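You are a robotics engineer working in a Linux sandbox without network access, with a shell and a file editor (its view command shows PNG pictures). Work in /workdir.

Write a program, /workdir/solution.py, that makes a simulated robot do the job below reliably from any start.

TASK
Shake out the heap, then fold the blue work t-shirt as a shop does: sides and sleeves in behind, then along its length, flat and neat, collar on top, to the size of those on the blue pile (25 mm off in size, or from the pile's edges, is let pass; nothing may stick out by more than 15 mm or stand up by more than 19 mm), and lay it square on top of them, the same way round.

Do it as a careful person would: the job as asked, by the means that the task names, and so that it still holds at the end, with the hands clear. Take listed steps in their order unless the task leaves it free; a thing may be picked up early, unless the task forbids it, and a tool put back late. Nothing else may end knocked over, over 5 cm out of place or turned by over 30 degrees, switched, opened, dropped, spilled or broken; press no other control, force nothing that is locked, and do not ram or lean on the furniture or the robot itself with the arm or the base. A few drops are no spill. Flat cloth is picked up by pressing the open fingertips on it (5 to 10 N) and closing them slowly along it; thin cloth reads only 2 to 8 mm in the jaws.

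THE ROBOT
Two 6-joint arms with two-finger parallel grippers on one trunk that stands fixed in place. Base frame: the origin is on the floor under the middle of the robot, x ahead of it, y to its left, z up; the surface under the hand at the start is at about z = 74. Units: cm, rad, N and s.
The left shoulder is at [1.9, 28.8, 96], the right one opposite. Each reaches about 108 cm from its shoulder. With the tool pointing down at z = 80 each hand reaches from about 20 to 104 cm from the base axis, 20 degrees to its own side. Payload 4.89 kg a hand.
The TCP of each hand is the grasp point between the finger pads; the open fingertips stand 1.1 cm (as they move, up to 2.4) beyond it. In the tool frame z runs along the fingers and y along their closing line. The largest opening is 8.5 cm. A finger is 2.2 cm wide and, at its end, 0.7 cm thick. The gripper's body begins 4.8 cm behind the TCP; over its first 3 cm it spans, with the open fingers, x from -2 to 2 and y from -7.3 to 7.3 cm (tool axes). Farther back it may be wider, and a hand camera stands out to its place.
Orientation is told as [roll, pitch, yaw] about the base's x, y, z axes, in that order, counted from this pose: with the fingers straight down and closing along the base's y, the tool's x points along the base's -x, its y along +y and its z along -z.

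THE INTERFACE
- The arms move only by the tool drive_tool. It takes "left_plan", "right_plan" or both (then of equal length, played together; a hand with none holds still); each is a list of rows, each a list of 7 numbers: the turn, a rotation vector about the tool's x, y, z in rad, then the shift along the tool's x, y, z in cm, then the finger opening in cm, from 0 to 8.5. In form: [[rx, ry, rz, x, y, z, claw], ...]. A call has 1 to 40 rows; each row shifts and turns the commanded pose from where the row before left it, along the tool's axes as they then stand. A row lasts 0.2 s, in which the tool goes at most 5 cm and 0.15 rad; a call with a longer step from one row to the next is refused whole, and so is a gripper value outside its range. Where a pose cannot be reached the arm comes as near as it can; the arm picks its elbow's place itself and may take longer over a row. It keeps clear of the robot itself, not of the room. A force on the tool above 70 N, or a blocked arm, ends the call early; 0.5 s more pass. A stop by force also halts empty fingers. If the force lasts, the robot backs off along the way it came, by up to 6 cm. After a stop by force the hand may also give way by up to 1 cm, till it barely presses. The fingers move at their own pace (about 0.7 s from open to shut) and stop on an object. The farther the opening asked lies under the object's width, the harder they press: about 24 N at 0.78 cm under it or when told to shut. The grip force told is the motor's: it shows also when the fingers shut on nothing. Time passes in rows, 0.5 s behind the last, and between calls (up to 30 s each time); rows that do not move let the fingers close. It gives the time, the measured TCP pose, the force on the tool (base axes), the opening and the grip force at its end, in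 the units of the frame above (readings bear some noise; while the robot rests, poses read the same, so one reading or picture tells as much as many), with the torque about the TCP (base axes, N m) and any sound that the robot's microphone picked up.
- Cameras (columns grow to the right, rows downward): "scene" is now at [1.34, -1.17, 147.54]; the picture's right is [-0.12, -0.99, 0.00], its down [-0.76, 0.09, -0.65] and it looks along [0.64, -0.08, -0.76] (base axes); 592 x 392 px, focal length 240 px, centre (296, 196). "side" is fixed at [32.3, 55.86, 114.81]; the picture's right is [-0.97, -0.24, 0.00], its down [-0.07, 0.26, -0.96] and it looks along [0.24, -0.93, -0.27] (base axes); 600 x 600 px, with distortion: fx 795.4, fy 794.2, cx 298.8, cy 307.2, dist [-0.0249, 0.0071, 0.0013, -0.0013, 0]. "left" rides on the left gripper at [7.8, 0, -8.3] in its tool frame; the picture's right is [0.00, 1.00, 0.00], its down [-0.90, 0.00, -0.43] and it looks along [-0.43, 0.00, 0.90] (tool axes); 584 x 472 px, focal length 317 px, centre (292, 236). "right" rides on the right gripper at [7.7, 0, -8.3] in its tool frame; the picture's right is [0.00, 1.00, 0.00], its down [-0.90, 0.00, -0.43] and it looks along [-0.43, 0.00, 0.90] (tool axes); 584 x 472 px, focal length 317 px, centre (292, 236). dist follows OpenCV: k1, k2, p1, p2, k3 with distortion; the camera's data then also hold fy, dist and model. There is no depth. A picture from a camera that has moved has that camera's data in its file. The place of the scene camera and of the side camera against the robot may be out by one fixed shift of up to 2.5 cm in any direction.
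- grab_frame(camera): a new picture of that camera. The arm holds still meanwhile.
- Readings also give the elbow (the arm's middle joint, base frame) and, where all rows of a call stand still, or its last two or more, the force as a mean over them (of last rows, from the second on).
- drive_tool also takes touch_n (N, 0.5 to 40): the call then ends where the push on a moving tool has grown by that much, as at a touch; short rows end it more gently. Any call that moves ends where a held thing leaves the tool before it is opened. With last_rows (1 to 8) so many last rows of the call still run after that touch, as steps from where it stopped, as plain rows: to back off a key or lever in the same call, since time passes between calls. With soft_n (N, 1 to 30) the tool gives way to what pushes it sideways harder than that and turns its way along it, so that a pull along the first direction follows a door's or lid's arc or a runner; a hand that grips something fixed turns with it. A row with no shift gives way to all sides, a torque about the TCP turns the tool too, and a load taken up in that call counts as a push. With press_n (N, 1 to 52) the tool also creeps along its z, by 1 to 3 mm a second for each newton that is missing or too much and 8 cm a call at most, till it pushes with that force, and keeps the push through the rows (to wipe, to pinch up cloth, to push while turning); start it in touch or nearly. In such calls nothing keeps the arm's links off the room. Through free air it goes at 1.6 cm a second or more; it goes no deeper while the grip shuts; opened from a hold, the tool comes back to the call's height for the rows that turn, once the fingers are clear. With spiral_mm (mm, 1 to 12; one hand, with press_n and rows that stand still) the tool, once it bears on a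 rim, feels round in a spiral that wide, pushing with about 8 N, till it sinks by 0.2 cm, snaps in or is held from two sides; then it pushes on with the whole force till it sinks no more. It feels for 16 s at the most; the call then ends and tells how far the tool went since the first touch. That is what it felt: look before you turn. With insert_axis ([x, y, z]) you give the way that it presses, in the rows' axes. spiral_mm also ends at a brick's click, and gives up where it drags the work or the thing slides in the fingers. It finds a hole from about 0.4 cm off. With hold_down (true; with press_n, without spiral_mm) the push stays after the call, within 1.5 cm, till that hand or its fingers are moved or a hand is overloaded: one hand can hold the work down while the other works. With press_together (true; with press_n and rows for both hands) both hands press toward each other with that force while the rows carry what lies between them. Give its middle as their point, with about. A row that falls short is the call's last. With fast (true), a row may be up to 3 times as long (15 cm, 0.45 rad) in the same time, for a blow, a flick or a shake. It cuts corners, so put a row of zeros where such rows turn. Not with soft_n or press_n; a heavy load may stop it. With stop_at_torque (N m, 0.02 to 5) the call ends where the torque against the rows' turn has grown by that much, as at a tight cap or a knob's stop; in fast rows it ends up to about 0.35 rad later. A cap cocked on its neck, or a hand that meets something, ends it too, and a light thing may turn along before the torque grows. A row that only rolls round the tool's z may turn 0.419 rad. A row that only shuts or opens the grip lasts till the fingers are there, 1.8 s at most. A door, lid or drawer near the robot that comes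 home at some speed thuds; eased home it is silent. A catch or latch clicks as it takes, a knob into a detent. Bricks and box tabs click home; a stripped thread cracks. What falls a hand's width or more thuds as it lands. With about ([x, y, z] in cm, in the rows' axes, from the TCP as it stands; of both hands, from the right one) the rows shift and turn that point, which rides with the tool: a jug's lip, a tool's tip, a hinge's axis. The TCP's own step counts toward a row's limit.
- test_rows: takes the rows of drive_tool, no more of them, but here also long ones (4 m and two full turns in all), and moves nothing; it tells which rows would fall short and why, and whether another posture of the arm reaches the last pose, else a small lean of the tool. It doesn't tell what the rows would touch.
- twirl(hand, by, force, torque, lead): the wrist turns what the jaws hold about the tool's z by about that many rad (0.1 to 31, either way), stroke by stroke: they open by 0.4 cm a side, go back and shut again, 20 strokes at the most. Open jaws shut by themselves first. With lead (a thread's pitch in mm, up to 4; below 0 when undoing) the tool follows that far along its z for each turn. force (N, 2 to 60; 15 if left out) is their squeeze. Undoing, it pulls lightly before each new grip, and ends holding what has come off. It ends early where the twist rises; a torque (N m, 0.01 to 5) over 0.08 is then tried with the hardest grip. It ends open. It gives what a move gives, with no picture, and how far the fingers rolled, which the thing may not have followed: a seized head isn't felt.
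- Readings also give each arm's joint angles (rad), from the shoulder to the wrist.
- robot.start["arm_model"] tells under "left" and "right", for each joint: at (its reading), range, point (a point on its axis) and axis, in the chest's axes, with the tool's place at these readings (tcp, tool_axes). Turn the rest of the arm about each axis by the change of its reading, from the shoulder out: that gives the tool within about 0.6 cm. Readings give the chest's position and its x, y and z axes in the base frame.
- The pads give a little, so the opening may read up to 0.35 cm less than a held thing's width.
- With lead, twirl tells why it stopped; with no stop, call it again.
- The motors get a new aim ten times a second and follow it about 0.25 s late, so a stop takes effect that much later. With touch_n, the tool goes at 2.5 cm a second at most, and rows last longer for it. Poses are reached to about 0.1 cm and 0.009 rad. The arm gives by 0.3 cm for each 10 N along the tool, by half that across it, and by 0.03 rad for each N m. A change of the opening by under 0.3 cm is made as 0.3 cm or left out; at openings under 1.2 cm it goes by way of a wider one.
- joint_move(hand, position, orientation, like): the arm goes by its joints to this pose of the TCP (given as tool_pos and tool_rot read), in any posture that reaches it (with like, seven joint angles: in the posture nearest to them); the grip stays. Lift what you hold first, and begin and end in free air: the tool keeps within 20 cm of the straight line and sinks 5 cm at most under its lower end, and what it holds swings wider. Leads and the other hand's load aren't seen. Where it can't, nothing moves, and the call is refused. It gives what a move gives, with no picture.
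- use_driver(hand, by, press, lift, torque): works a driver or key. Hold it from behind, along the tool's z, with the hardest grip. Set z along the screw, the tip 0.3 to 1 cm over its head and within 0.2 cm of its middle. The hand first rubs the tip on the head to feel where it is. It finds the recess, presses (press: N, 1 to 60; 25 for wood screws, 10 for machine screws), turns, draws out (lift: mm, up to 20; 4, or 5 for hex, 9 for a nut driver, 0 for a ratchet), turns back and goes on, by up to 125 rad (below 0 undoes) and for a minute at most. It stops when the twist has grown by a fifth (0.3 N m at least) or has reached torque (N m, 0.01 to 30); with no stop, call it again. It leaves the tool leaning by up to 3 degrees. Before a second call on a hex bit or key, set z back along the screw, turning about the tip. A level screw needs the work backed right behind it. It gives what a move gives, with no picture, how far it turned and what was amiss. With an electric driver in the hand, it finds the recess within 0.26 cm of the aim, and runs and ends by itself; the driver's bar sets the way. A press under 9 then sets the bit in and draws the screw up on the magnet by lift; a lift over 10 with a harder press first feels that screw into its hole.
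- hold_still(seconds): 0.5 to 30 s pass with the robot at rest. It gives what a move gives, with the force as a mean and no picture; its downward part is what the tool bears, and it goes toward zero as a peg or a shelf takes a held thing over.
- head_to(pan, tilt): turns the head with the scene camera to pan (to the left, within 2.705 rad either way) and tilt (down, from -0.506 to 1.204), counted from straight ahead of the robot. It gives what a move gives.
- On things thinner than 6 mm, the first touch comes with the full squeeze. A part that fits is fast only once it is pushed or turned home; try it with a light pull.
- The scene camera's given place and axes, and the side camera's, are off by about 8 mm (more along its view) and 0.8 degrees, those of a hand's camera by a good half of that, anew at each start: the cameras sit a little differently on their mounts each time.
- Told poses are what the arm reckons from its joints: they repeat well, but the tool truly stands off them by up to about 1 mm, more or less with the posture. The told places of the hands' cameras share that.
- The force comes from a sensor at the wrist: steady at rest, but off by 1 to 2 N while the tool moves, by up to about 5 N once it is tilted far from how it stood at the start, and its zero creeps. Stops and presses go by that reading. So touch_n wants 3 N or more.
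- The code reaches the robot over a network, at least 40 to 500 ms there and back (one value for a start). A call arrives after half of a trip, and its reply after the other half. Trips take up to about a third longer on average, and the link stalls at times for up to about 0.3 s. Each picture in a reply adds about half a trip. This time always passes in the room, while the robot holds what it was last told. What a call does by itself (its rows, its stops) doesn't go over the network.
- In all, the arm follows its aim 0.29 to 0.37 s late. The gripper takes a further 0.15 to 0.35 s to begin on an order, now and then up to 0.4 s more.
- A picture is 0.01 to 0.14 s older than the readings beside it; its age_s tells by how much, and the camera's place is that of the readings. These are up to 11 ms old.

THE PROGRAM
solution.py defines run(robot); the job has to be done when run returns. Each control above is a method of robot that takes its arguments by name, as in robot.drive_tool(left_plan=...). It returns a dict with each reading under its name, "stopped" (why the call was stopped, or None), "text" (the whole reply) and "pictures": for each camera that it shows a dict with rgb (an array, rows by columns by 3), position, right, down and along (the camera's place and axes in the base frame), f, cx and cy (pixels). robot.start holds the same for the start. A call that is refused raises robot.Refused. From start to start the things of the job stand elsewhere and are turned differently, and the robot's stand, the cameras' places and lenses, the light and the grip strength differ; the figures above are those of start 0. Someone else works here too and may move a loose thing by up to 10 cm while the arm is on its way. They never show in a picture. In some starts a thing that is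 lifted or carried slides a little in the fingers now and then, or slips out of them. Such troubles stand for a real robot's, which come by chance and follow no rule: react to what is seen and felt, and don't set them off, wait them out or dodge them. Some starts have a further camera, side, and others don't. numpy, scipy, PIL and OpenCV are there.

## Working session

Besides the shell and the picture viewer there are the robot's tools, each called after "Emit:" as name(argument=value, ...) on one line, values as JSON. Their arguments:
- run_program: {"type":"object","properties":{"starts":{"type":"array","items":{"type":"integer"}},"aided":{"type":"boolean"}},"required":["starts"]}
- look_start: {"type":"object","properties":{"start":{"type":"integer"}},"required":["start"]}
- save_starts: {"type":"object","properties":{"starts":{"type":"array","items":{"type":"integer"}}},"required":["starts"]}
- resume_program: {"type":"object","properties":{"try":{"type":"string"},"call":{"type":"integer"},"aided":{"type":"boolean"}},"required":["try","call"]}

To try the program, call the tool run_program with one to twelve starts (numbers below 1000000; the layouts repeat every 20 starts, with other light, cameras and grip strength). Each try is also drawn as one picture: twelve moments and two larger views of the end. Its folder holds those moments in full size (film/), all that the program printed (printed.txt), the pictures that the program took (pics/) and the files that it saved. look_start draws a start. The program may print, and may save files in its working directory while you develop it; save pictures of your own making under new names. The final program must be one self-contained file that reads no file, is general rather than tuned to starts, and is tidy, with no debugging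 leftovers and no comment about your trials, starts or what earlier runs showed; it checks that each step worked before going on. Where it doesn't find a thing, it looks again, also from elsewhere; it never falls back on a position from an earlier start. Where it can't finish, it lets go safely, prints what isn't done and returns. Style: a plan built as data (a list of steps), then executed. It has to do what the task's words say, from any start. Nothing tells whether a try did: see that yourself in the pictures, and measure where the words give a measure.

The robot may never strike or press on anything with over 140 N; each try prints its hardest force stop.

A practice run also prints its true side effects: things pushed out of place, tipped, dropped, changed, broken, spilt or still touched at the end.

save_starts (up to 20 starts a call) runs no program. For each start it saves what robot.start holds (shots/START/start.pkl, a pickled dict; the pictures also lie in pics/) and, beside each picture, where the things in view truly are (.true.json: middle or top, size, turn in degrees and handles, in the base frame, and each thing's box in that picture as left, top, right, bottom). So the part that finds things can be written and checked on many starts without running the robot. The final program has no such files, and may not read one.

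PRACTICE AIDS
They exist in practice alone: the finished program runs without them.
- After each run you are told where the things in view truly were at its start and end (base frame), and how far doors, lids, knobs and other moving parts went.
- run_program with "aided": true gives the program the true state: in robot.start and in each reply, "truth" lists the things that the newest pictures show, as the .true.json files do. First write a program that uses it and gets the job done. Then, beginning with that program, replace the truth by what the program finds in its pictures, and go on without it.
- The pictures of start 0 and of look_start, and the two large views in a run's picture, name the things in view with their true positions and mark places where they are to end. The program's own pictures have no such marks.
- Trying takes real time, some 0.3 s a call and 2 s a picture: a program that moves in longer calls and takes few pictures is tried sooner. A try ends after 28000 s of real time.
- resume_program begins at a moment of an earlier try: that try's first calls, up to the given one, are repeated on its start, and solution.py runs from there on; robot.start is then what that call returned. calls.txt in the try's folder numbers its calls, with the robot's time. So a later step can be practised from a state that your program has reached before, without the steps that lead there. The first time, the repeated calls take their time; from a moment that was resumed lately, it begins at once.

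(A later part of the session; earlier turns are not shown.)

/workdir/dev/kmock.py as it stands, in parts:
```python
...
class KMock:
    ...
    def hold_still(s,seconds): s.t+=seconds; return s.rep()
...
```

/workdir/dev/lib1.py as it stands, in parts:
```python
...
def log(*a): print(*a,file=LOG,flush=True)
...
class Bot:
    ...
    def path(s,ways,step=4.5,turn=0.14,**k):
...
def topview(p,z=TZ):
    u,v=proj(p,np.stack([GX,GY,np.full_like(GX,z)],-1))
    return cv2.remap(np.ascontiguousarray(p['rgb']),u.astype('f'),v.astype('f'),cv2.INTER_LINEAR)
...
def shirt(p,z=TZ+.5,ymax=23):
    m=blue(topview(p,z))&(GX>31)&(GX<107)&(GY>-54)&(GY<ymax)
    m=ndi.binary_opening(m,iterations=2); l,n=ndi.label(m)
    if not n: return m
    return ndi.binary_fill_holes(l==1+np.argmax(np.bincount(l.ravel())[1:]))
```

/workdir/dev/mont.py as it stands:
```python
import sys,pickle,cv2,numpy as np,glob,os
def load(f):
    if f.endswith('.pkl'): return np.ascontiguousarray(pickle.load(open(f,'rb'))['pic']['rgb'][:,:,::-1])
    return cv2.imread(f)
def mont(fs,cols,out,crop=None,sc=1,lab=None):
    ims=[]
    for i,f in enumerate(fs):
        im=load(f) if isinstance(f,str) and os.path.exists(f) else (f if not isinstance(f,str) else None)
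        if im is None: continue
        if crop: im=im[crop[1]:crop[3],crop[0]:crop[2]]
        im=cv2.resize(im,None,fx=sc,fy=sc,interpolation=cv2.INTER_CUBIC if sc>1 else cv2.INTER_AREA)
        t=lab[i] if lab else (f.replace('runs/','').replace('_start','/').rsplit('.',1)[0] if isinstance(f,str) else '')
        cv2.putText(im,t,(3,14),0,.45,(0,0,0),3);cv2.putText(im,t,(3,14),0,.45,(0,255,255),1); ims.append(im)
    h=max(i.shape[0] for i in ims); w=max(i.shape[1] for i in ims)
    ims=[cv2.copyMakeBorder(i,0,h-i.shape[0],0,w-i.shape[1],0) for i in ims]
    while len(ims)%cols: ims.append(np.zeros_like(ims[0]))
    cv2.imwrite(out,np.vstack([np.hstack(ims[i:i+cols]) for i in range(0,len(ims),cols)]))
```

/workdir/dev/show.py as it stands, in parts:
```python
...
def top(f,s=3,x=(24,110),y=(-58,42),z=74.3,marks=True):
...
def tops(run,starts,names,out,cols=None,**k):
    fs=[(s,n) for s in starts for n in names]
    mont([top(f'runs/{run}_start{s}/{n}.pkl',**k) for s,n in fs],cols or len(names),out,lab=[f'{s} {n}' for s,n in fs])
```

```bash
cd /workdir; ls runs/004_start0 runs/004_start0/*/ | head -80; cat runs/004_start0/log.txt | cut -c1-260; cat runs/004_start0/calls.txt | head -60
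```

```text
runs/004_start0:
calls.txt
film
film.png
flat.pkl
g0left.pkl
g0right.pkl
g2left.pkl
g2right.pkl
log.txt
pics
printed.txt
s0.pkl
s0h0.pkl
s0h1.pkl
s1.pkl
s1h0.pkl
s1h1.pkl
s2.pkl
s2h0.pkl
s2h1.pkl
solution.py
t0.pkl
t0g.pkl
t1.pkl
t1g.pkl

runs/004_start0/film/:
00_0s.png
01_11s.png
02_25s.png
03_37s.png
04_45s.png
05_55s.png
06_77s.png
07_81s.png
08_88s.png
09_102s.png
10_113s.png
11_115s.png

runs/004_start0/pics/:
000_left.json
000_left.png
000_right.json
000_right.png
000_scene.json
000_scene.png
000_side.json
000_side.png
006_scene.json
006_scene.png
010_left.json
010_left.png
013_scene.json
013_scene.png
017_right.json
017_right.png
021_scene.json
021_scene.png
023_scene.json
023_scene.png
026_scene.json
026_scene.png
030_left.json
030_left.png
031_right.json
031_right.png
035_scene.json
035_scene.png
037_scene.json
037_scene.png
040_scene.json
040_scene.png
044_left.json
044_left.png
045_right.json
045_right.png
049_scene.json
049_scene.png
#1 head_ t=1.1 dt=1.1 rows=0 real=1 | l [54.6, 12.7, 103.8] w=8.52 F=[0.2, -0.1, -0.2] | r [61.3, -39.0, 108.1] w=8.52 F=[0.0, 0.1, -0.1] 
#2 drive t=5.1 dt=4.0 rows=11 real=55 | l [52.0, 44.0, 107.9] w=4.52 F=[0.2, -0.4, -0.3] | r [58.4, -4.5, 84.4] w=0.4 F=[0.4, 0.1, 0.6] 
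#3 drive t=11.2 dt=6.1 rows=26 real=135 | l [52.0, 43.9, 108.1] w=4.52 F=[-0.3, -0.1, -0.2] | r [57.9, -44.0, 102.0] w=0.36 F=[0.6, -0.3, -0.3] 
#4 grab_ t=11.2 dt=0.0 rows=0 real=3 | l [52.0, 43.9, 108.1] w=4.52 F=[-0.3, -0.1, -0.2] | r [57.9, -44.0, 102.0] w=0.36 F=[0.6, -0.3, -0.3] 
   TRUTH t0 {'top_z': 101.4, 'own_corners': [[51.0, -40.9, 74.2], [55.3, -39.7, 74.1], [57.8, -27.1, 74.1], [46.7, -37.5, 74.1]], 'lies_open': 0.13, 'neck': [56.2, -30.5, 75.8]}
tip [ 58. -26.] [ 57.70568783 -28.30224868] [0.24584335 0.96930957]
#5 drive t=14.1 dt=2.9 rows=10 real=46 | l [58.1, -28.3, 76.4] w=6.56 F=[0.0, 0.3, 0.8] | r [58.0, -44.0, 102.0] w=0.36 F=[0.7, -0.7, -0.7] 
#6 drive t=17.8 dt=3.7 rows=6 real=81 | l [58.2, -28.4, 76.8] w=0.84 F=[-0.3, -0.1, 6.9] | r [58.0, -44.0, 102.1] w=0.36 F=[0.9, -0.8, -0.6] 
#7 grab_ t=17.8 dt=0.0 rows=0 real=3 | l [58.2, -28.4, 76.8] w=0.84 F=[-0.3, -0.1, 6.9] | r [58.0, -44.0, 102.1] w=0.36 F=[0.9, -0.8, -0.6] 
   TRUTH t0g {'top_z': 101.4, 'own_corners': [[51.0, -40.8, 74.2], [55.3, -39.7, 74.1], [58.4, -27.3, 74.4], [47.0, -35.6, 74.1]], 'lies_open': 0.12, 'neck': [57.8, -30.4, 75.8]}
#8 drive t=25.3 dt=7.5 rows=29 real=184 | l [58.2, 38.0, 101.7] w=0.72 F=[-0.6, 0.2, -0.4] | r [52.0, -44.0, 108.0] w=4.48 F=[0.6, -0.8, -0.4] 
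#9 grab_ t=25.3 dt=0.0 rows=0 real=3 | l [58.2, 38.0, 101.7] w=0.72 F=[-0.6, 0.2, -0.4] | r [52.0, -44.0, 108.0] w=4.48 F=[0.6, -0.8, -0.4] 
   TRUTH t1 {'top_z': 102.5, 'own_corners': [[45.9, 7.0, 74.6], [52.7, 5.5, 75.9], [57.3, 37.9, 99.1], [53.7, 36.4, 87.0]], 'lies_open': 0.18, 'neck': [60.7, 38.3, 100.1]}
tip [58.75  2.25] [57.48833333  4.44666667] [ 0.42685379 -0.90432065]
#10 drive t=28.7 dt=3.4 rows=8 real=52 | l [58.2, 38.0, 101.6] w=0.72 F=[0.1, -0.5, -0.3] | r [57.5, 4.4, 76.2] w=6.6 F=[-0.3, 0.6, 6.9] 
#11 drive t=37.4 dt=8.7 rows=6 real=203 | l [58.2, 38.0, 101.6] w=0.72 F=[-0.2, -0.5, -0.4] | r [57.6, 4.4, 77.0] w=0.88 F=[-0.1, 0.1, 7.0] 
#12 grab_ t=37.4 dt=0.0 rows=0 real=4 | l [58.2, 38.0, 101.6] w=0.72 F=[-0.2, -0.5, -0.4] | r [57.6, 4.4, 77.0] w=0.88 F=[-0.1, 0.1, 7.0] 
   TRUTH t1g {'top_z': 102.5, 'own_corners': [[47.7, 5.4, 74.2], [54.3, 5.8, 75.0], [57.3, 37.9, 99.1], [53.7, 36.3, 86.9]], 'lies_open': 0.18, 'neck': [60.7, 38.3, 100.1]}
#13 drive t=40.5 dt=3.1 rows=6 real=73 | l [45.9, 20.5, 132.2] w=0.72 F=[-0.4, -0.5, -1.0] | r [46.4, -16.5, 131.7] w=0.8 F=[0.0, -0.1, -1.2] 
#14 drive t=45.3 dt=4.8 rows=10 real=111 | l [45.9, 29.9, 132.0] w=0.72 F=[-0.4, -3.3, -1.0] | r [46.4, -25.9, 131.7] w=0.84 F=[-0.2, 2.4, -0.6] stopped in row 10 (right hand): the force on the tool changed by as much as was asked; the commanded pose now lies 
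taut 54.312813045034744
#15 grab_ t=45.3 dt=0.0 rows=0 real=4 | l [45.9, 29.9, 132.0] w=0.72 F=[-0.4, -3.3, -1.0] | r [46.4, -25.9, 131.7] w=0.84 F=[-0.2, 2.4, -0.6] 
   TRUTH s0h0 {'top_z': 132.4, 'own_corners': [[42.4, -27.3, 121.1], [41.9, -23.2, 126.8], [44.9, 29.7, 129.5], [42.8, 22.9, 120.7]], 'lies_open': 0.17, 'neck': [48.3, 30.1, 130.3]}
#16 drive t=49.1 dt=3.8 rows=15 real=89 | l [27.2, 14.0, 132.1] w=0.72 F=[0.3, -1.6, -0.5] | r [27.1, -40.3, 132.0] w=0.84 F=[0.6, 1.8, -0.9] 
#17 grab_ t=49.1 dt=0.0 rows=0 real=2 | l [27.2, 14.0, 132.1] w=0.72 F=[0.3, -1.6, -0.5] | r [27.1, -40.3, 132.0] w=0.84 F=[0.6, 1.8, -0.9] 
   TRUTH s0h1 {'top_z': 132.5, 'own_corners': [[23.5, -42.7, 121.5], [22.6, -38.2, 126.8], [26.2, 13.8, 129.5], [24.1, 7.8, 120.0]], 'lies_open': 0.17, 'neck': [29.5, 14.2, 130.4]}
#18 drive t=55.2 dt=6.1 rows=22 real=117 | l [52.2, 44.0, 108.0] w=4.52 F=[0.0, -0.3, -0.5] | r [51.9, -44.1, 108.0] w=4.52 F=[0.4, -0.6, -1.0] 
#19 grab_ t=55.2 dt=0.0 rows=0 real=2 | l [52.2, 44.0, 108.0] w=4.52 F=[0.0, -0.3, -0.5] | r [51.9, -44.1, 108.0] w=4.52 F=[0.4, -0.6, -1.0] 
   TRUTH s0 {'top_z': 80.4, 'own_corners': [[77.6, -41.6, 74.4], [81.4, -37.3, 75.9], [87.1, 14.8, 77.9], [78.7, 6.8, 74.1]], 'lies_open': 0.27, 'neck': [93.9, 18.0, 74.9]}
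#20 drive t=57.9 dt=2.7 rows=9 real=18 | l [87.7, 15.3, 76.8] w=4.52 F=[6.5, 17.7, 7.2] | r [78.6, 6.2, 76.5] w=4.48 F=[-6.2, -18.2, 3.6] 
#21 drive t=70.8 dt=12.9 rows=6 real=291 | l [87.5, 14.8, 77.0] w=0.36 F=[1.5, 6.7, 6.2] | r [78.6, 6.5, 76.7] w=0.36 F=[-1.9, -8.1, 7.4] 
#22 grab_ t=70.8 dt=0.0 rows=0 real=3 | l [87.5, 14.8, 77.0] w=0.36 F=[1.5, 6.7, 6.2] | r [78.6, 6.5, 76.7] w=0.36 F=[-1.9, -8.1, 7.4] 
   TRUTH g2left {'top_z': 79.9, 'own_corners': [[77.6, -41.6, 74.3], [81.4, -37.3, 75.9], [87.3, 15.0, 76.4], [78.5, 6.7, 75.1]], 'lies_open': 0.27, 'neck': [94.6, 18.0, 74.6]}
#23 grab_ t=70.8 dt=0.0 rows=0 real=4 | l [87.5, 14.8, 77.0] w=0.36 F=[1.5, 6.7, 6.2] | r [78.6, 6.5, 76.7] w=0.36 F=[-1.9, -8.1, 7.4] 
   TRUTH g2right {'top_z': 79.9, 'own_corners': [[77.6, -41.6, 74.3], [81.4, -37.3, 75.9], [87.3, 15.0, 76.4], [78.5, 6.7, 75.1]], 'lies_open': 0.27, 'neck': [94.6, 18.0, 74.6]}
#24 drive t=73.4 dt=2.6 rows=8 real=76 | l [45.5, 27.9, 143.6] w=0.24 F=[-0.5, -0.2, -0.3] | r [46.3, -25.1, 143.8] w=0.36 F=[0.2, -0.1, -1.0] 
#25 drive t=77.3 dt=3.9 rows=10 real=59 | l [45.4, 35.2, 143.7] w=0.32 F=[-0.5, -2.9, -0.7] | r [46.2, -32.4, 143.9] w=0.36 F=[0.1, 2.9, -0.8] stopped in row 9 (left hand): the force on the tool changed by as much as was asked; the commanded pose now lies on t
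taut 66.17482101934219
#26 grab_ t=77.3 dt=0.0 rows=0 real=3 | l [45.4, 35.2, 143.7] w=0.32 F=[-0.5, -2.9, -0.7] | r [46.2, -32.4, 143.9] w=0.36 F=[0.1, 2.9, -0.8] 
   TRUTH s1h0 {'top_z': 144.2, 'own_corners': [[49.8, -22.9, 94.5], [48.1, 19.3, 91.8], [45.4, 35.2, 143.2], [46.1, -32.4, 142.4]], 'lies_open': 0.14, 'neck': [53.4, 2.7, 134.0]}
#27 drive t=81.0 dt=3.7 rows=14 real=57 | l [27.0, 21.1, 144.1] w=0.28 F=[-0.6, -2.7, -0.4] | r [26.9, -45.0, 144.0] w=0.36 F=[0.6, 1.7, -1.2] 
#28 grab_ t=81.0 dt=0.0 rows=0 real=2 | l [27.0, 21.1, 144.1] w=0.28 F=[-0.6, -2.7, -0.4] | r [26.9, -45.0, 144.0] w=0.36 F=[0.6, 1.7, -1.2] 
   TRUTH s1h1 {'top_z': 144.6, 'own_corners': [[28.6, -36.5, 94.2], [25.8, 6.2, 91.9], [27.0, 21.1, 143.6], [26.8, -45.4, 142.6]], 'lies_open': 0.16, 'neck': [34.5, -11.5, 132.3]}
#29 drive t=88.2 dt=7.2 rows=24 real=93 | l [52.0, 43.8, 107.8] w=4.48 F=[-0.4, 0.4, 0.0] | r [52.3, -44.2, 108.1] w=4.52 F=[0.6, -0.4, -0.4] 
#30 grab_ t=88.2 dt=0.0 rows=0 real=2 | l [52.0, 43.8, 107.8] w=4.48 F=[-0.4, 0.4, 0.0] | r [52.3, -44.2, 108.1] w=4.52 F=[0.6, -0.4, -0.4] 
   TRUTH s1 {'top_z': 77.7, 'own_corners': [[52.7, -40.0, 74.2], [49.9, 6.2, 75.2], [101.1, 19.4, 75.0], [95.9, -45.3, 76.1]], 'lies_open': 0.75, 'neck': [95.4, -12.8, 74.2]}
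#31 drive t=91.4 dt=3.2 rows=7 real=19 | l [50.6, 4.6, 76.5] w=4.48 F=[-1.1, -0.1, 0.5] | r [53.4, -37.7, 76.5] w=4.52 F=[-0.2, -0.3, 0.9] 
#32 drive t=95.7 dt=4.3 rows=6 real=61 | l [50.7, 4.5, 76.6] w=0.36 F=[0.7, -1.4, 6.1] | r [53.5, -37.7, 76.7] w=0.36 F=[-0.4, 1.1, 7.0] 
#33 grab_ t=95.7 dt=0.0 rows=0 real=3 | l [50.7, 4.5, 76.6] w=0.36 F=[0.7, -1.4, 6.1] | r [53.5, -37.7, 76.7] w=0.36 F=[-0.4, 1.1, 7.0] 
   TRUTH g0left {'top_z': 77.7, 'own_corners': [[52.7, -37.8, 74.2], [50.6, 4.5, 75.6], [101.1, 19.4, 75.0], [95.8, -45.3, 76.1]], 'lies_open': 0.75, 'neck': [95.4, -12.8, 74.2]}
#34 grab_ t=95.7 dt=0.0 rows=0 real=3 | l [50.7, 4.5, 76.6] w=0.36 F=[0.7, -1.4, 6.1] | r [53.5, -37.7, 76.7] w=0.36 F=[-0.4, 1.1, 7.0] 
   TRUTH g0right {'top_z': 77.7, 'own_corners': [[52.7, -37.8, 74.2], [50.6, 4.5, 75.6], [101.1, 19.4, 75.0], [95.8, -45.3, 76.1]], 'lies_open': 0.75, 'neck': [95.4, -12.8, 74.2]}
#35 drive t=98.1 dt=2.4 rows=7 real=35 | l [46.1, 18.0, 151.7] w=0.36 F=[-0.2, -0.6, -1.6] | r [45.8, -14.5, 151.6] w=0.36 F=[-0.5, 0.2, -0.4] 
#36 drive t=101.8 dt=3.7 rows=10 real=38 | l [46.1, 24.8, 151.8] w=0.36 F=[-0.5, -3.4, -1.3] | r [45.8, -21.2, 151.7] w=0.36 F=[-0.1, 3.2, -0.8] stopped in row 8 (right hand): the force on the tool changed by as much as was asked; the commanded pose now lies o
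taut 44.55151571881212
#37 grab_ t=101.8 dt=0.0 rows=0 real=2 | l [46.1, 24.8, 151.8] w=0.36 F=[-0.5, -3.4, -1.3] | r [45.8, -21.2, 151.7] w=0.36 F=[-0.1, 3.2, -0.8] 
   TRUTH s2h0 {'top_z': 151.9, 'own_corners': [[46.2, -20.7, 149.2], [46.5, 24.7, 150.8], [46.8, 25.8, 95.9], [46.5, -20.9, 98.9]], 'lies_open': 0.09, 'neck': [48.6, 2.6, 86.6]}
#38 drive t=105.5 dt=3.7 rows=14 real=33 | l [27.0, 12.3, 151.9] w=0.36 F=[-0.6, -2.2, -1.5] | r [27.0, -32.2, 151.9] w=0.36 F=[0.0, 2.1, -0.9] 
#39 grab_ t=105.5 dt=0.0 rows=0 real=2 | l [27.0, 12.3, 151.9] w=0.36 F=[-0.6, -2.2, -1.5] | r [27.0, -32.2, 151.9] w=0.36 F=[0.0, 2.1, -0.9] 
   TRUTH s2h1 {'top_z': 151.8, 'own_corners': [[26.8, -32.2, 149.5], [27.1, 12.1, 150.8], [19.7, 14.5, 96.2], [21.2, -32.1, 99.1]], 'lies_open': 0.15, 'neck': [21.9, -9.4, 86.1]}
#40 drive t=113.2 dt=7.7 rows=25 real=54 | l [52.1, 43.9, 108.0] w=4.48 F=[-0.5, -0.4, 0.3] | r [52.1, -44.0, 108.0] w=4.48 F=[0.7, -0.5, -0.6] 
#41 grab_ t=113.2 dt=0.0 rows=0 real=2 | l [52.1, 43.9, 108.0] w=4.48 F=[-0.5, -0.4, 0.3] | r [52.1, -44.0, 108.0] w=4.48 F=[0.7, -0.5, -0.6] 
   TRUTH s2 {'top_z': 77.7, 'own_corners': [[98.7, -32.9, 74.5], [99.5, 13.5, 76.4], [48.9, 16.4, 76.6], [52.2, -34.6, 75.3]], 'lies_open': 0.9, 'neck': [37.1, -9.0, 74.2]}
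#42 drive t=114.9 dt=1.7 rows=4 real=2 | l [52.1, 44.0, 108.0] w=4.48 F=[0.0, 0.3, -0.2] | r [55.0, -12.1, 130.1] w=8.48 F=[-0.4, -1.0, -0.2] 
#43 grab_ t=114.9 dt=0.0 rows=0 real=1 | l [52.1, 44.0, 108.0] w=4.48 F=[0.0, 0.3, -0.2] | r [55.0, -12.1, 130.1] w=8.48 F=[-0.4, -1.0, -0.2] 
   TRUTH flat {'top_z': 77.7, 'own_corners': [[98.7, -32.9, 74.5], [99.5, 13.5, 76.4], [48.9, 16.4, 76.6], [52.2, -34.6, 75.3]], 'lies_open': 0.9, 'neck': [37.1, -9.0, 74.2]}
1 1.1 s head_to
2 5.1 s drive_tool
3 11.2 s drive_tool
4 11.2 s grab_frame
5 14.1 s drive_tool
6 17.8 s drive_tool
7 17.8 s grab_frame
8 25.3 s drive_tool
9 25.4 s grab_frame
10 28.7 s drive_tool
11 37.4 s drive_tool
12 37.5 s grab_frame
13 40.5 s drive_tool
14 45.3 s drive_tool
15 45.3 s grab_frame
16 49.1 s drive_tool
17 49.2 s grab_frame
18 55.2 s drive_tool
19 55.3 s grab_frame
20 57.9 s drive_tool
21 70.8 s drive_tool
22 70.9 s grab_frame
23 71.0 s grab_frame
24 73.4 s drive_tool
25 77.3 s drive_tool
26 77.4 s grab_frame
27 81.0 s drive_tool
28 81.0 s grab_frame
29 88.2 s drive_tool
30 88.2 s grab_frame
31 91.4 s drive_tool
32 95.7 s drive_tool
33 95.8 s grab_frame
34 95.8 s grab_frame
35 98.1 s drive_tool
36 101.8 s drive_tool
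37 101.9 s grab_frame
38 105.5 s drive_tool
39 105.5 s grab_frame
40 113.2 s drive_tool
41 113.3 s grab_frame
42 114.9 s drive_tool
43 114.9 s grab_frame
```

```bash
cd /workdir; python3 -c "
import sys; sys.path.insert(0,'dev')
from show import *
tops('004',[0,3,4,5,6,13],['s0','s1','s2'],'tmp/a.png',cols=6,s=3)
"; cat shots/0/pics/000_scene.true.json | head -80
```

```text
{"time_s": 0.0, "things": [{"name": "blue work t-shirt", "centre": [58.4, -4.5, 78.1], "corners": [[68.7, -11.6, 74.9], [64.9, 3.9, 79.8], [48.3, 1.8, 74.8], [50.9, -17.5, 74.9]], "top_z": 87.1, "own_corners": [[48.9, -5.8, 74.9], [59.2, -2.3, 74.1], [49.8, -15.2, 74.8], [50.8, 1.9, 74.1]], "lies_open": 0.12, "neck": [69.0, -8.0, 74.4], "box": [259, 172, 325, 235]}, {"name": "folded work t-shirt", "centre": [55.9, 43.6, 76.9], "size": [28.6, 37.2, 2.0], "yaw": -93.0, "tilt": 0, "foot_top_z": [76.0, 77.9], "box": [89, 189, 199, 277]}, {"name": "folded work t-shirt", "centre": [56.4, 42.4, 74.9], "size": [28.6, 37.2, 2.0], "yaw": -95.0, "tilt": 0, "foot_top_z": [73.6, 76.2], "box": [93, 197, 203, 280]}]}
```

View /workdir/tmp/a.png

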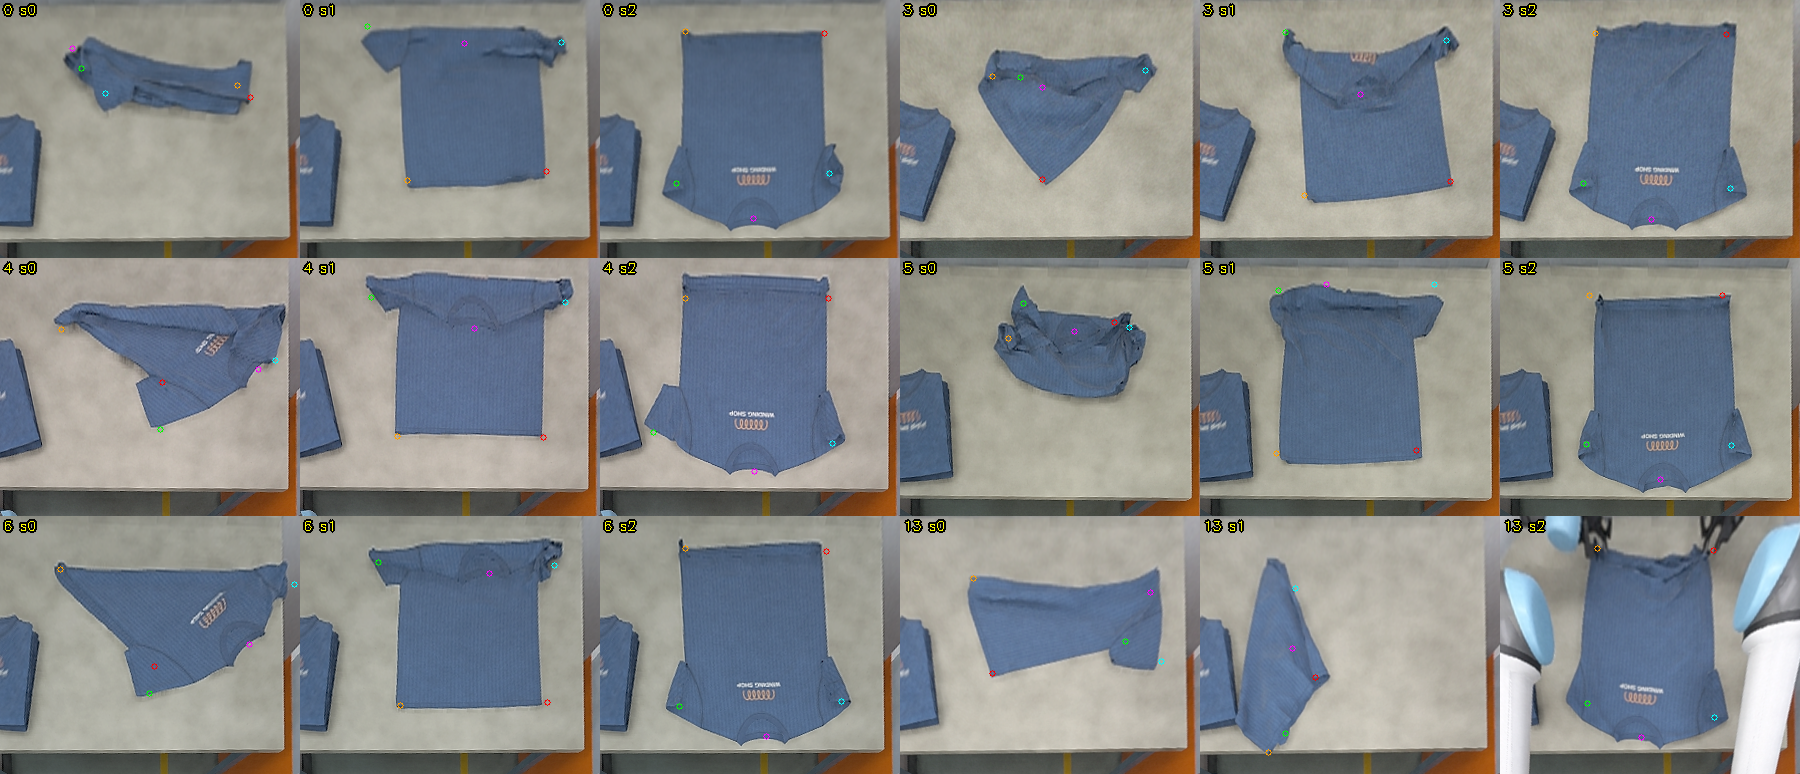

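View /workdir/runs/004_start0/film.png

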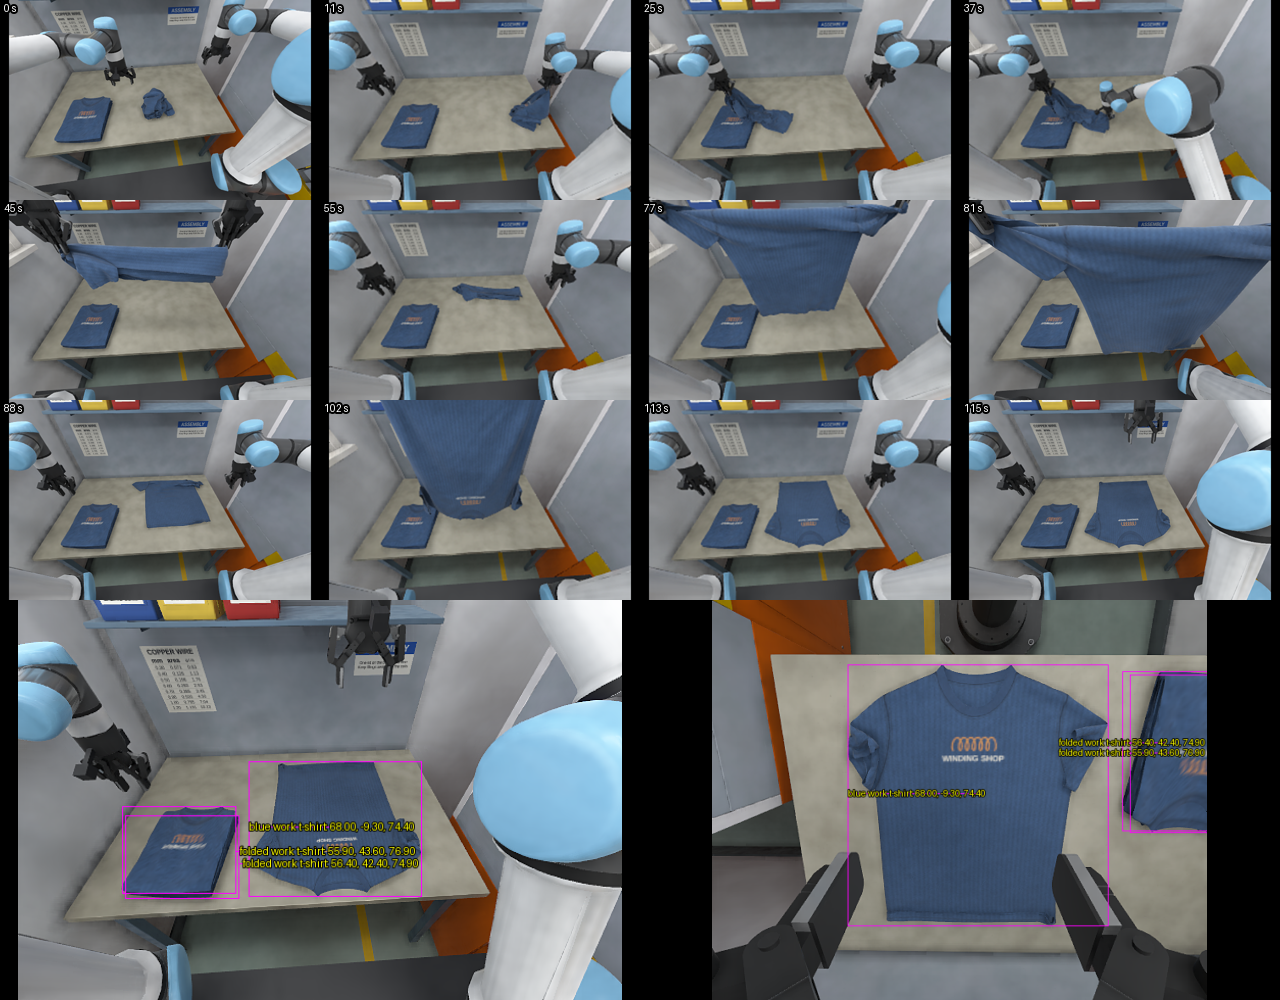

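```bash
cd /workdir; cp solution.py dev/sol004.py; cat > solution.py <<'E'
import time
def run(robot):
    print('begin',time.time(),robot.start['t'],sorted(robot.start.keys()))
    robot.hold_still(seconds=3)
    print('end',time.time())
E
```

```text
(no output)
```

Emit:
resume_program(try="004_start0", call=1)

```text
start 0: the program ran to its end; ended at 5 s after 1 calls; force stops 0; side effects: none; picture: runs/005_start0/film.png
truly, at the start (base frame, cm): blue work t-shirt middle [58.4, -4.5, 78.1], its own corners (two of the hem, then the upper outer ends) [[48.9, -5.8, 74.9], [59.2, -2.3, 74.1], [49.8, -15.2, 74.8], [50.8, 1.9, 74.1]], the middle of its top edge [69.0, -8.0, 74.4], 12% lying open; folded work t-shirt middle [55.9, 43.6, 76.9], turned -93.0 degrees; folded work t-shirt middle [56.4, 42.4, 74.9], turned -95.0 degrees
truly, at the end (base frame, cm): blue work t-shirt middle [58.4, -4.5, 78.1], its own corners (two of the hem, then the upper outer ends) [[48.9, -5.8, 74.9], [59.2, -2.3, 74.1], [49.8, -15.2, 74.8], [50.8, 1.9, 74.1]], the middle of its top edge [69.0, -8.0, 74.4], 12% lying open; folded work t-shirt middle [55.9, 43.6, 76.9], turned -93.0 degrees; folded work t-shirt middle [56.4, 42.4, 74.9], turned -95.0 degrees
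begin 1798285170.4856153 1.1 ['arm_model', 'chest axes', 'chest position', 'head pan, tilt', 'left_elbow', 'left_ft_torque', 'left_grip_width', 'left_gripper_force', 'left_joint angles', 'left_tool_pos', 'left_tool_rot', 'left_wrist_force', 'pictures', 'right_elbow', 'right_ft_torque', 'right_grip_width', 'right_gripper_force', 'right_joint angles', 'right_tool_pos', 'right_tool_rot', 'right_wrist_force', 'stopped', 't', 'text']
end 1798285173.3911462
```

Emit:
resume_program(try="004_start6", call=1)

```text
start 6: the program ran to its end; ended at 5 s after 1 calls; force stops 0; side effects: none; picture: runs/006_start6/film.png
truly, at the start (base frame, cm): blue work t-shirt middle [59.4, -6.6, 78.6], its own corners (two of the hem, then the upper outer ends) [[69.2, -10.9, 74.2], [66.0, -9.0, 74.1], [69.0, -2.7, 77.0], [69.0, -4.0, 74.4]], the middle of its top edge [53.6, -4.5, 81.9], 12% lying open; folded work t-shirt middle [58.5, 43.1, 76.9], turned -95.0 degrees; folded work t-shirt middle [58.9, 41.7, 74.9], turned -98.0 degrees
truly, at the end (base frame, cm): blue work t-shirt middle [59.4, -6.6, 78.6], its own corners (two of the hem, then the upper outer ends) [[69.2, -10.9, 74.2], [66.0, -9.0, 74.1], [69.0, -2.7, 77.0], [69.0, -4.0, 74.4]], the middle of its top edge [53.6, -4.5, 81.9], 12% lying open; folded work t-shirt middle [58.5, 43.1, 76.9], turned -95.0 degrees; folded work t-shirt middle [58.9, 41.7, 74.9], turned -98.0 degrees
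begin 1798285235.5353239 1.2 ['arm_model', 'chest axes', 'chest position', 'head pan, tilt', 'left_elbow', 'left_ft_torque', 'left_grip_width', 'left_gripper_force', 'left_joint angles', 'left_tool_pos', 'left_tool_rot', 'left_wrist_force', 'pictures', 'right_elbow', 'right_ft_torque', 'right_grip_width', 'right_gripper_force', 'right_joint angles', 'right_tool_pos', 'right_tool_rot', 'right_wrist_force', 'stopped', 't', 'text']
end 1798285239.4385104
```

```bash
cd /workdir; python3 -c "
import sys; sys.path.insert(0,'dev')
from show import *
ims=[top(f'runs/004_start{s}/flat.pkl',s=7,x=(28,106),y=(-50,32)) for s in [0,3,4,5,6]]
ims.append(top('runs/004_start6/s1.pkl',s=7,x=(28,106),y=(-50,32)))
for im in ims:
    for x in range(30,106,10): cv2.line(im,(0,(106-x)*7),(im.shape[1],(106-x)*7),(255,255,255),1) if 0 else cv2.putText(im,str(x),(0,(106-x)*7+4),0,.4,(0,0,255),1)
    for y in range(-50,32,10): cv2.putText(im,'|'+str(y),((32-y)*7-2,540),0,.4,(0,0,255),1)
mont(ims,3,'tmp/a.png',lab=['0','3','4','5','6','6s1'])
"; grep -h "TRUTH flat" runs/004_start{0,3,4,5,6}/log.txt
```

```text
   TRUTH flat {'top_z': 77.7, 'own_corners': [[98.7, -32.9, 74.5], [99.5, 13.5, 76.4], [48.9, 16.4, 76.6], [52.2, -34.6, 75.3]], 'lies_open': 0.9, 'neck': [37.1, -9.0, 74.2]}
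   TRUTH flat {'top_z': 77.3, 'own_corners': [[98.4, -33.4, 77.0], [98.9, 10.1, 75.4], [48.9, 14.1, 76.3], [47.2, -34.7, 75.8]], 'lies_open': 0.92, 'neck': [36.9, -8.5, 74.2]}
   TRUTH flat {'top_z': 76.5, 'own_corners': [[96.6, -34.2, 75.5], [96.6, 13.4, 75.7], [51.9, 24.2, 74.6], [48.2, -35.6, 75.5]], 'lies_open': 0.9, 'neck': [39.0, -9.5, 74.2]}
   TRUTH flat {'top_z': 77.4, 'own_corners': [[97.6, -32.1, 75.1], [97.5, 12.3, 76.0], [47.7, 13.2, 76.4], [47.6, -35.0, 76.1]], 'lies_open': 0.88, 'neck': [36.3, -11.4, 74.2]}
   TRUTH flat {'top_z': 77.0, 'own_corners': [[98.2, -33.4, 74.7], [99.2, 13.4, 76.5], [46.6, 15.4, 75.8], [48.2, -38.4, 75.7]], 'lies_open': 0.91, 'neck': [36.6, -13.6, 74.2]}
```

View /workdir/tmp/a.png

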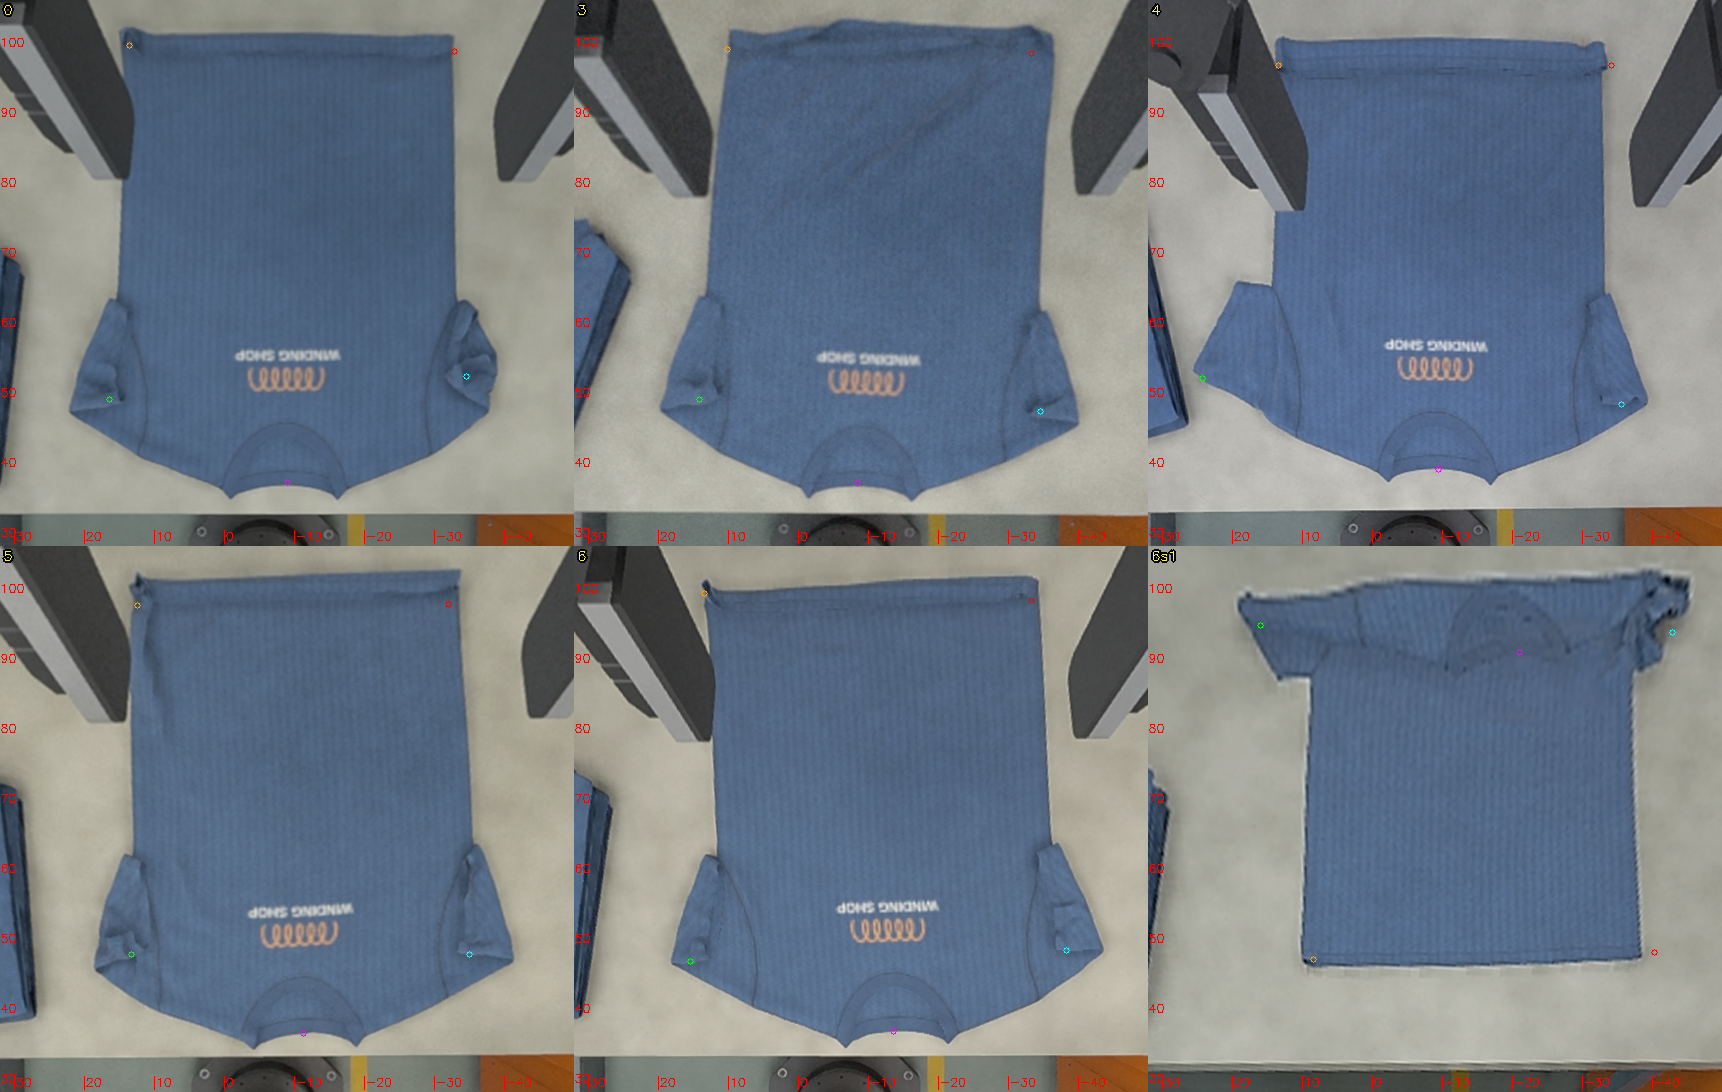

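```bash
cd /workdir; for s in 0 3 4 5 6; do python3 - <<E
import re
t=0
for l in open('runs/004_start$s/log.txt'):
    m=re.match(r'#(\d+) .* t=([\d.]+).*real=(\d+)',l)
    if m: t+=int(m[3]); last=m
    if 'TRUTH s1 ' in l or 'TRUTH s2 ' in l: print($s,l[:12],last[1],last[2],t)
E
done
cat > dev/fit0.py <<'E'
import numpy as np, cv2, time
from scipy import optimize, ndimage as ndi
HALF=np.array([(0,2),(7.7,0),(21,6.8),(35,15.3),(28.8,28.4),(23.8,28),(23.8,69)])-[0,33]
OUTLINE=np.vstack([HALF,HALF[:0:-1]*[-1,1]])
def turn2(a): return np.array([[np.cos(a),-np.sin(a)],[np.sin(a),np.cos(a)]])
def clip(P,n,c):
    d=P@n-c; out=[]
    for i in range(len(P)):
        if (d[i-1]<0)!=(d[i]<0): out.append(P[i-1]+(P[i]-P[i-1])*d[i-1]/(d[i-1]-d[i]))
        if d[i]<0: out.append(P[i])
    return np.array(out).reshape(-1,2)
def folded(P,a,c):
    n=np.array([np.cos(a),np.sin(a)]); return P-2*np.maximum(P@n-c,0)[:,None]*n
def layers(a,c):
    n=np.array([np.cos(a),np.sin(a)])
    return [L for L in (clip(OUTLINE,n,c),folded(clip(OUTLINE,-n,-c),a,c)) if len(L)>2]
def draw(polys,shape,k):
    im=np.zeros(shape,'u1')
    for P in polys: cv2.fillPoly(im,[np.round(P[:,::-1]*k*16).astype('i4')],1,shift=4)
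    return im
def fit(mask,S):
    """mask indexed [i,j]; coordinates in cm along i,j"""
    def score(polys,m,k):
        im=draw(polys,m.shape,k); both=cv2.countNonZero(im&m)
        return both/(cv2.countNonZero(im)+cv2.countNonZero(m)-both)
    m1=np.ascontiguousarray(ndi.binary_dilation(mask,iterations=int(S/2))[::int(S),::int(S)]).astype('u1'); m2=np.ascontiguousarray(ndi.binary_dilation(mask)[::int(S/2),::int(S/2)]).astype('u1')
    mid=np.argwhere(m1).mean(0); res=[]
    for a in np.radians(np.arange(0,360,12)):
        for c in (0,4,8,13,19,26,50):
            if c==50 and a: continue
            L=layers(a,c); cen=np.argwhere(draw([P+60 for P in L],(120,120),1)).mean(0)-60
            best=max((score([(P-cen)@turn2(t).T+mid for P in L],m1,1),t) for t in np.radians(np.arange(0,360,10)))
            res.append((best[0],[*(mid-turn2(best[1])@cen),best[1],a,c]))
    res.sort(key=lambda r:-r[0]); out=[]
    for s,p in res[:14]:
        f=lambda p:-score([P@turn2(p[2]).T+p[:2] for P in layers(p[3],p[4])],m2,2)
        r=optimize.minimize(f,p,method='Nelder-Mead',options=dict(initial_simplex=np.vstack([p,p+np.diag([2,2,.1,.12,2.5])]),maxfev=260,xatol=.05,fatol=.001))
        out.append((-r.fun,r.x))
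    return sorted(out,key=lambda r:-r[0])
E
cat > tmp/t3.py <<'E'
import sys,os; sys.path.insert(0,'/workdir/dev'); os.chdir('/workdir/tmp/m')
from lib1 import *
from fit0 import *
from mont import mont
ims=[];lab=[]
for s in [0,1,2,3,4,5,6,7,9,11,13,15]:
  for n in ['s0','s1']:
    f=f'/workdir/runs/004_start{s}/{n}.pkl'
    if not os.path.exists(f): continue
    d=pickle.load(open(f,'rb')); m=shirt(d['pic'],ymax=24)
    if m.sum()<2000: continue
    t=time.time(); o=fit(m,S); im=np.ascontiguousarray(topview(d['pic'])[:,:,::-1]); sc,p=o[0]
    for P,col in zip(layers(p[3],p[4]),[(0,255,255),(0,0,255)]): cv2.polylines(im,[((P@turn2(p[2]).T+p[:2])[:,::-1]*S).astype('i4')],True,col,1)
    hem=lambda p:folded(OUTLINE[[6,7]],p[3],p[4])@turn2(p[2]).T+p[:2]
    alt=[a for a,q in o if min(np.abs(hem(q)-hem(p)).max(),np.abs(hem(q)[::-1]-hem(p)).max())>8]
    for c in [x for x in d['truth'] if x['name'].startswith('blue')][0]['own_corners'][:2]: cv2.circle(im,(int((YR[1]-c[1])*S),int((XR[1]-c[0])*S)),5,(0,255,0),2)
    ims.append(im[:330,190:540]); lab.append(f'{s}{n} iou {sc:.2f} alt {max(alt+[0]):.2f} A {m.sum()/16:.0f} {time.time()-t:.1f}s')
mont(ims,6,'/workdir/tmp/a.png',lab=lab,sc=.85)
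E
python3 tmp/t3.py
```

```text
0    TRUTH s1  30 88.2 1776
0    TRUTH s2  41 113.2 2028
3    TRUTH s1  30 71.9 1438
3    TRUTH s2  41 99.4 1885
4    TRUTH s1  30 80.7 1372
4    TRUTH s2  41 111.3 1803
5    TRUTH s1  30 89.5 1771
5    TRUTH s2  41 120.3 2067
6    TRUTH s1  30 85.5 1596
6    TRUTH s2  41 115.8 1941
```

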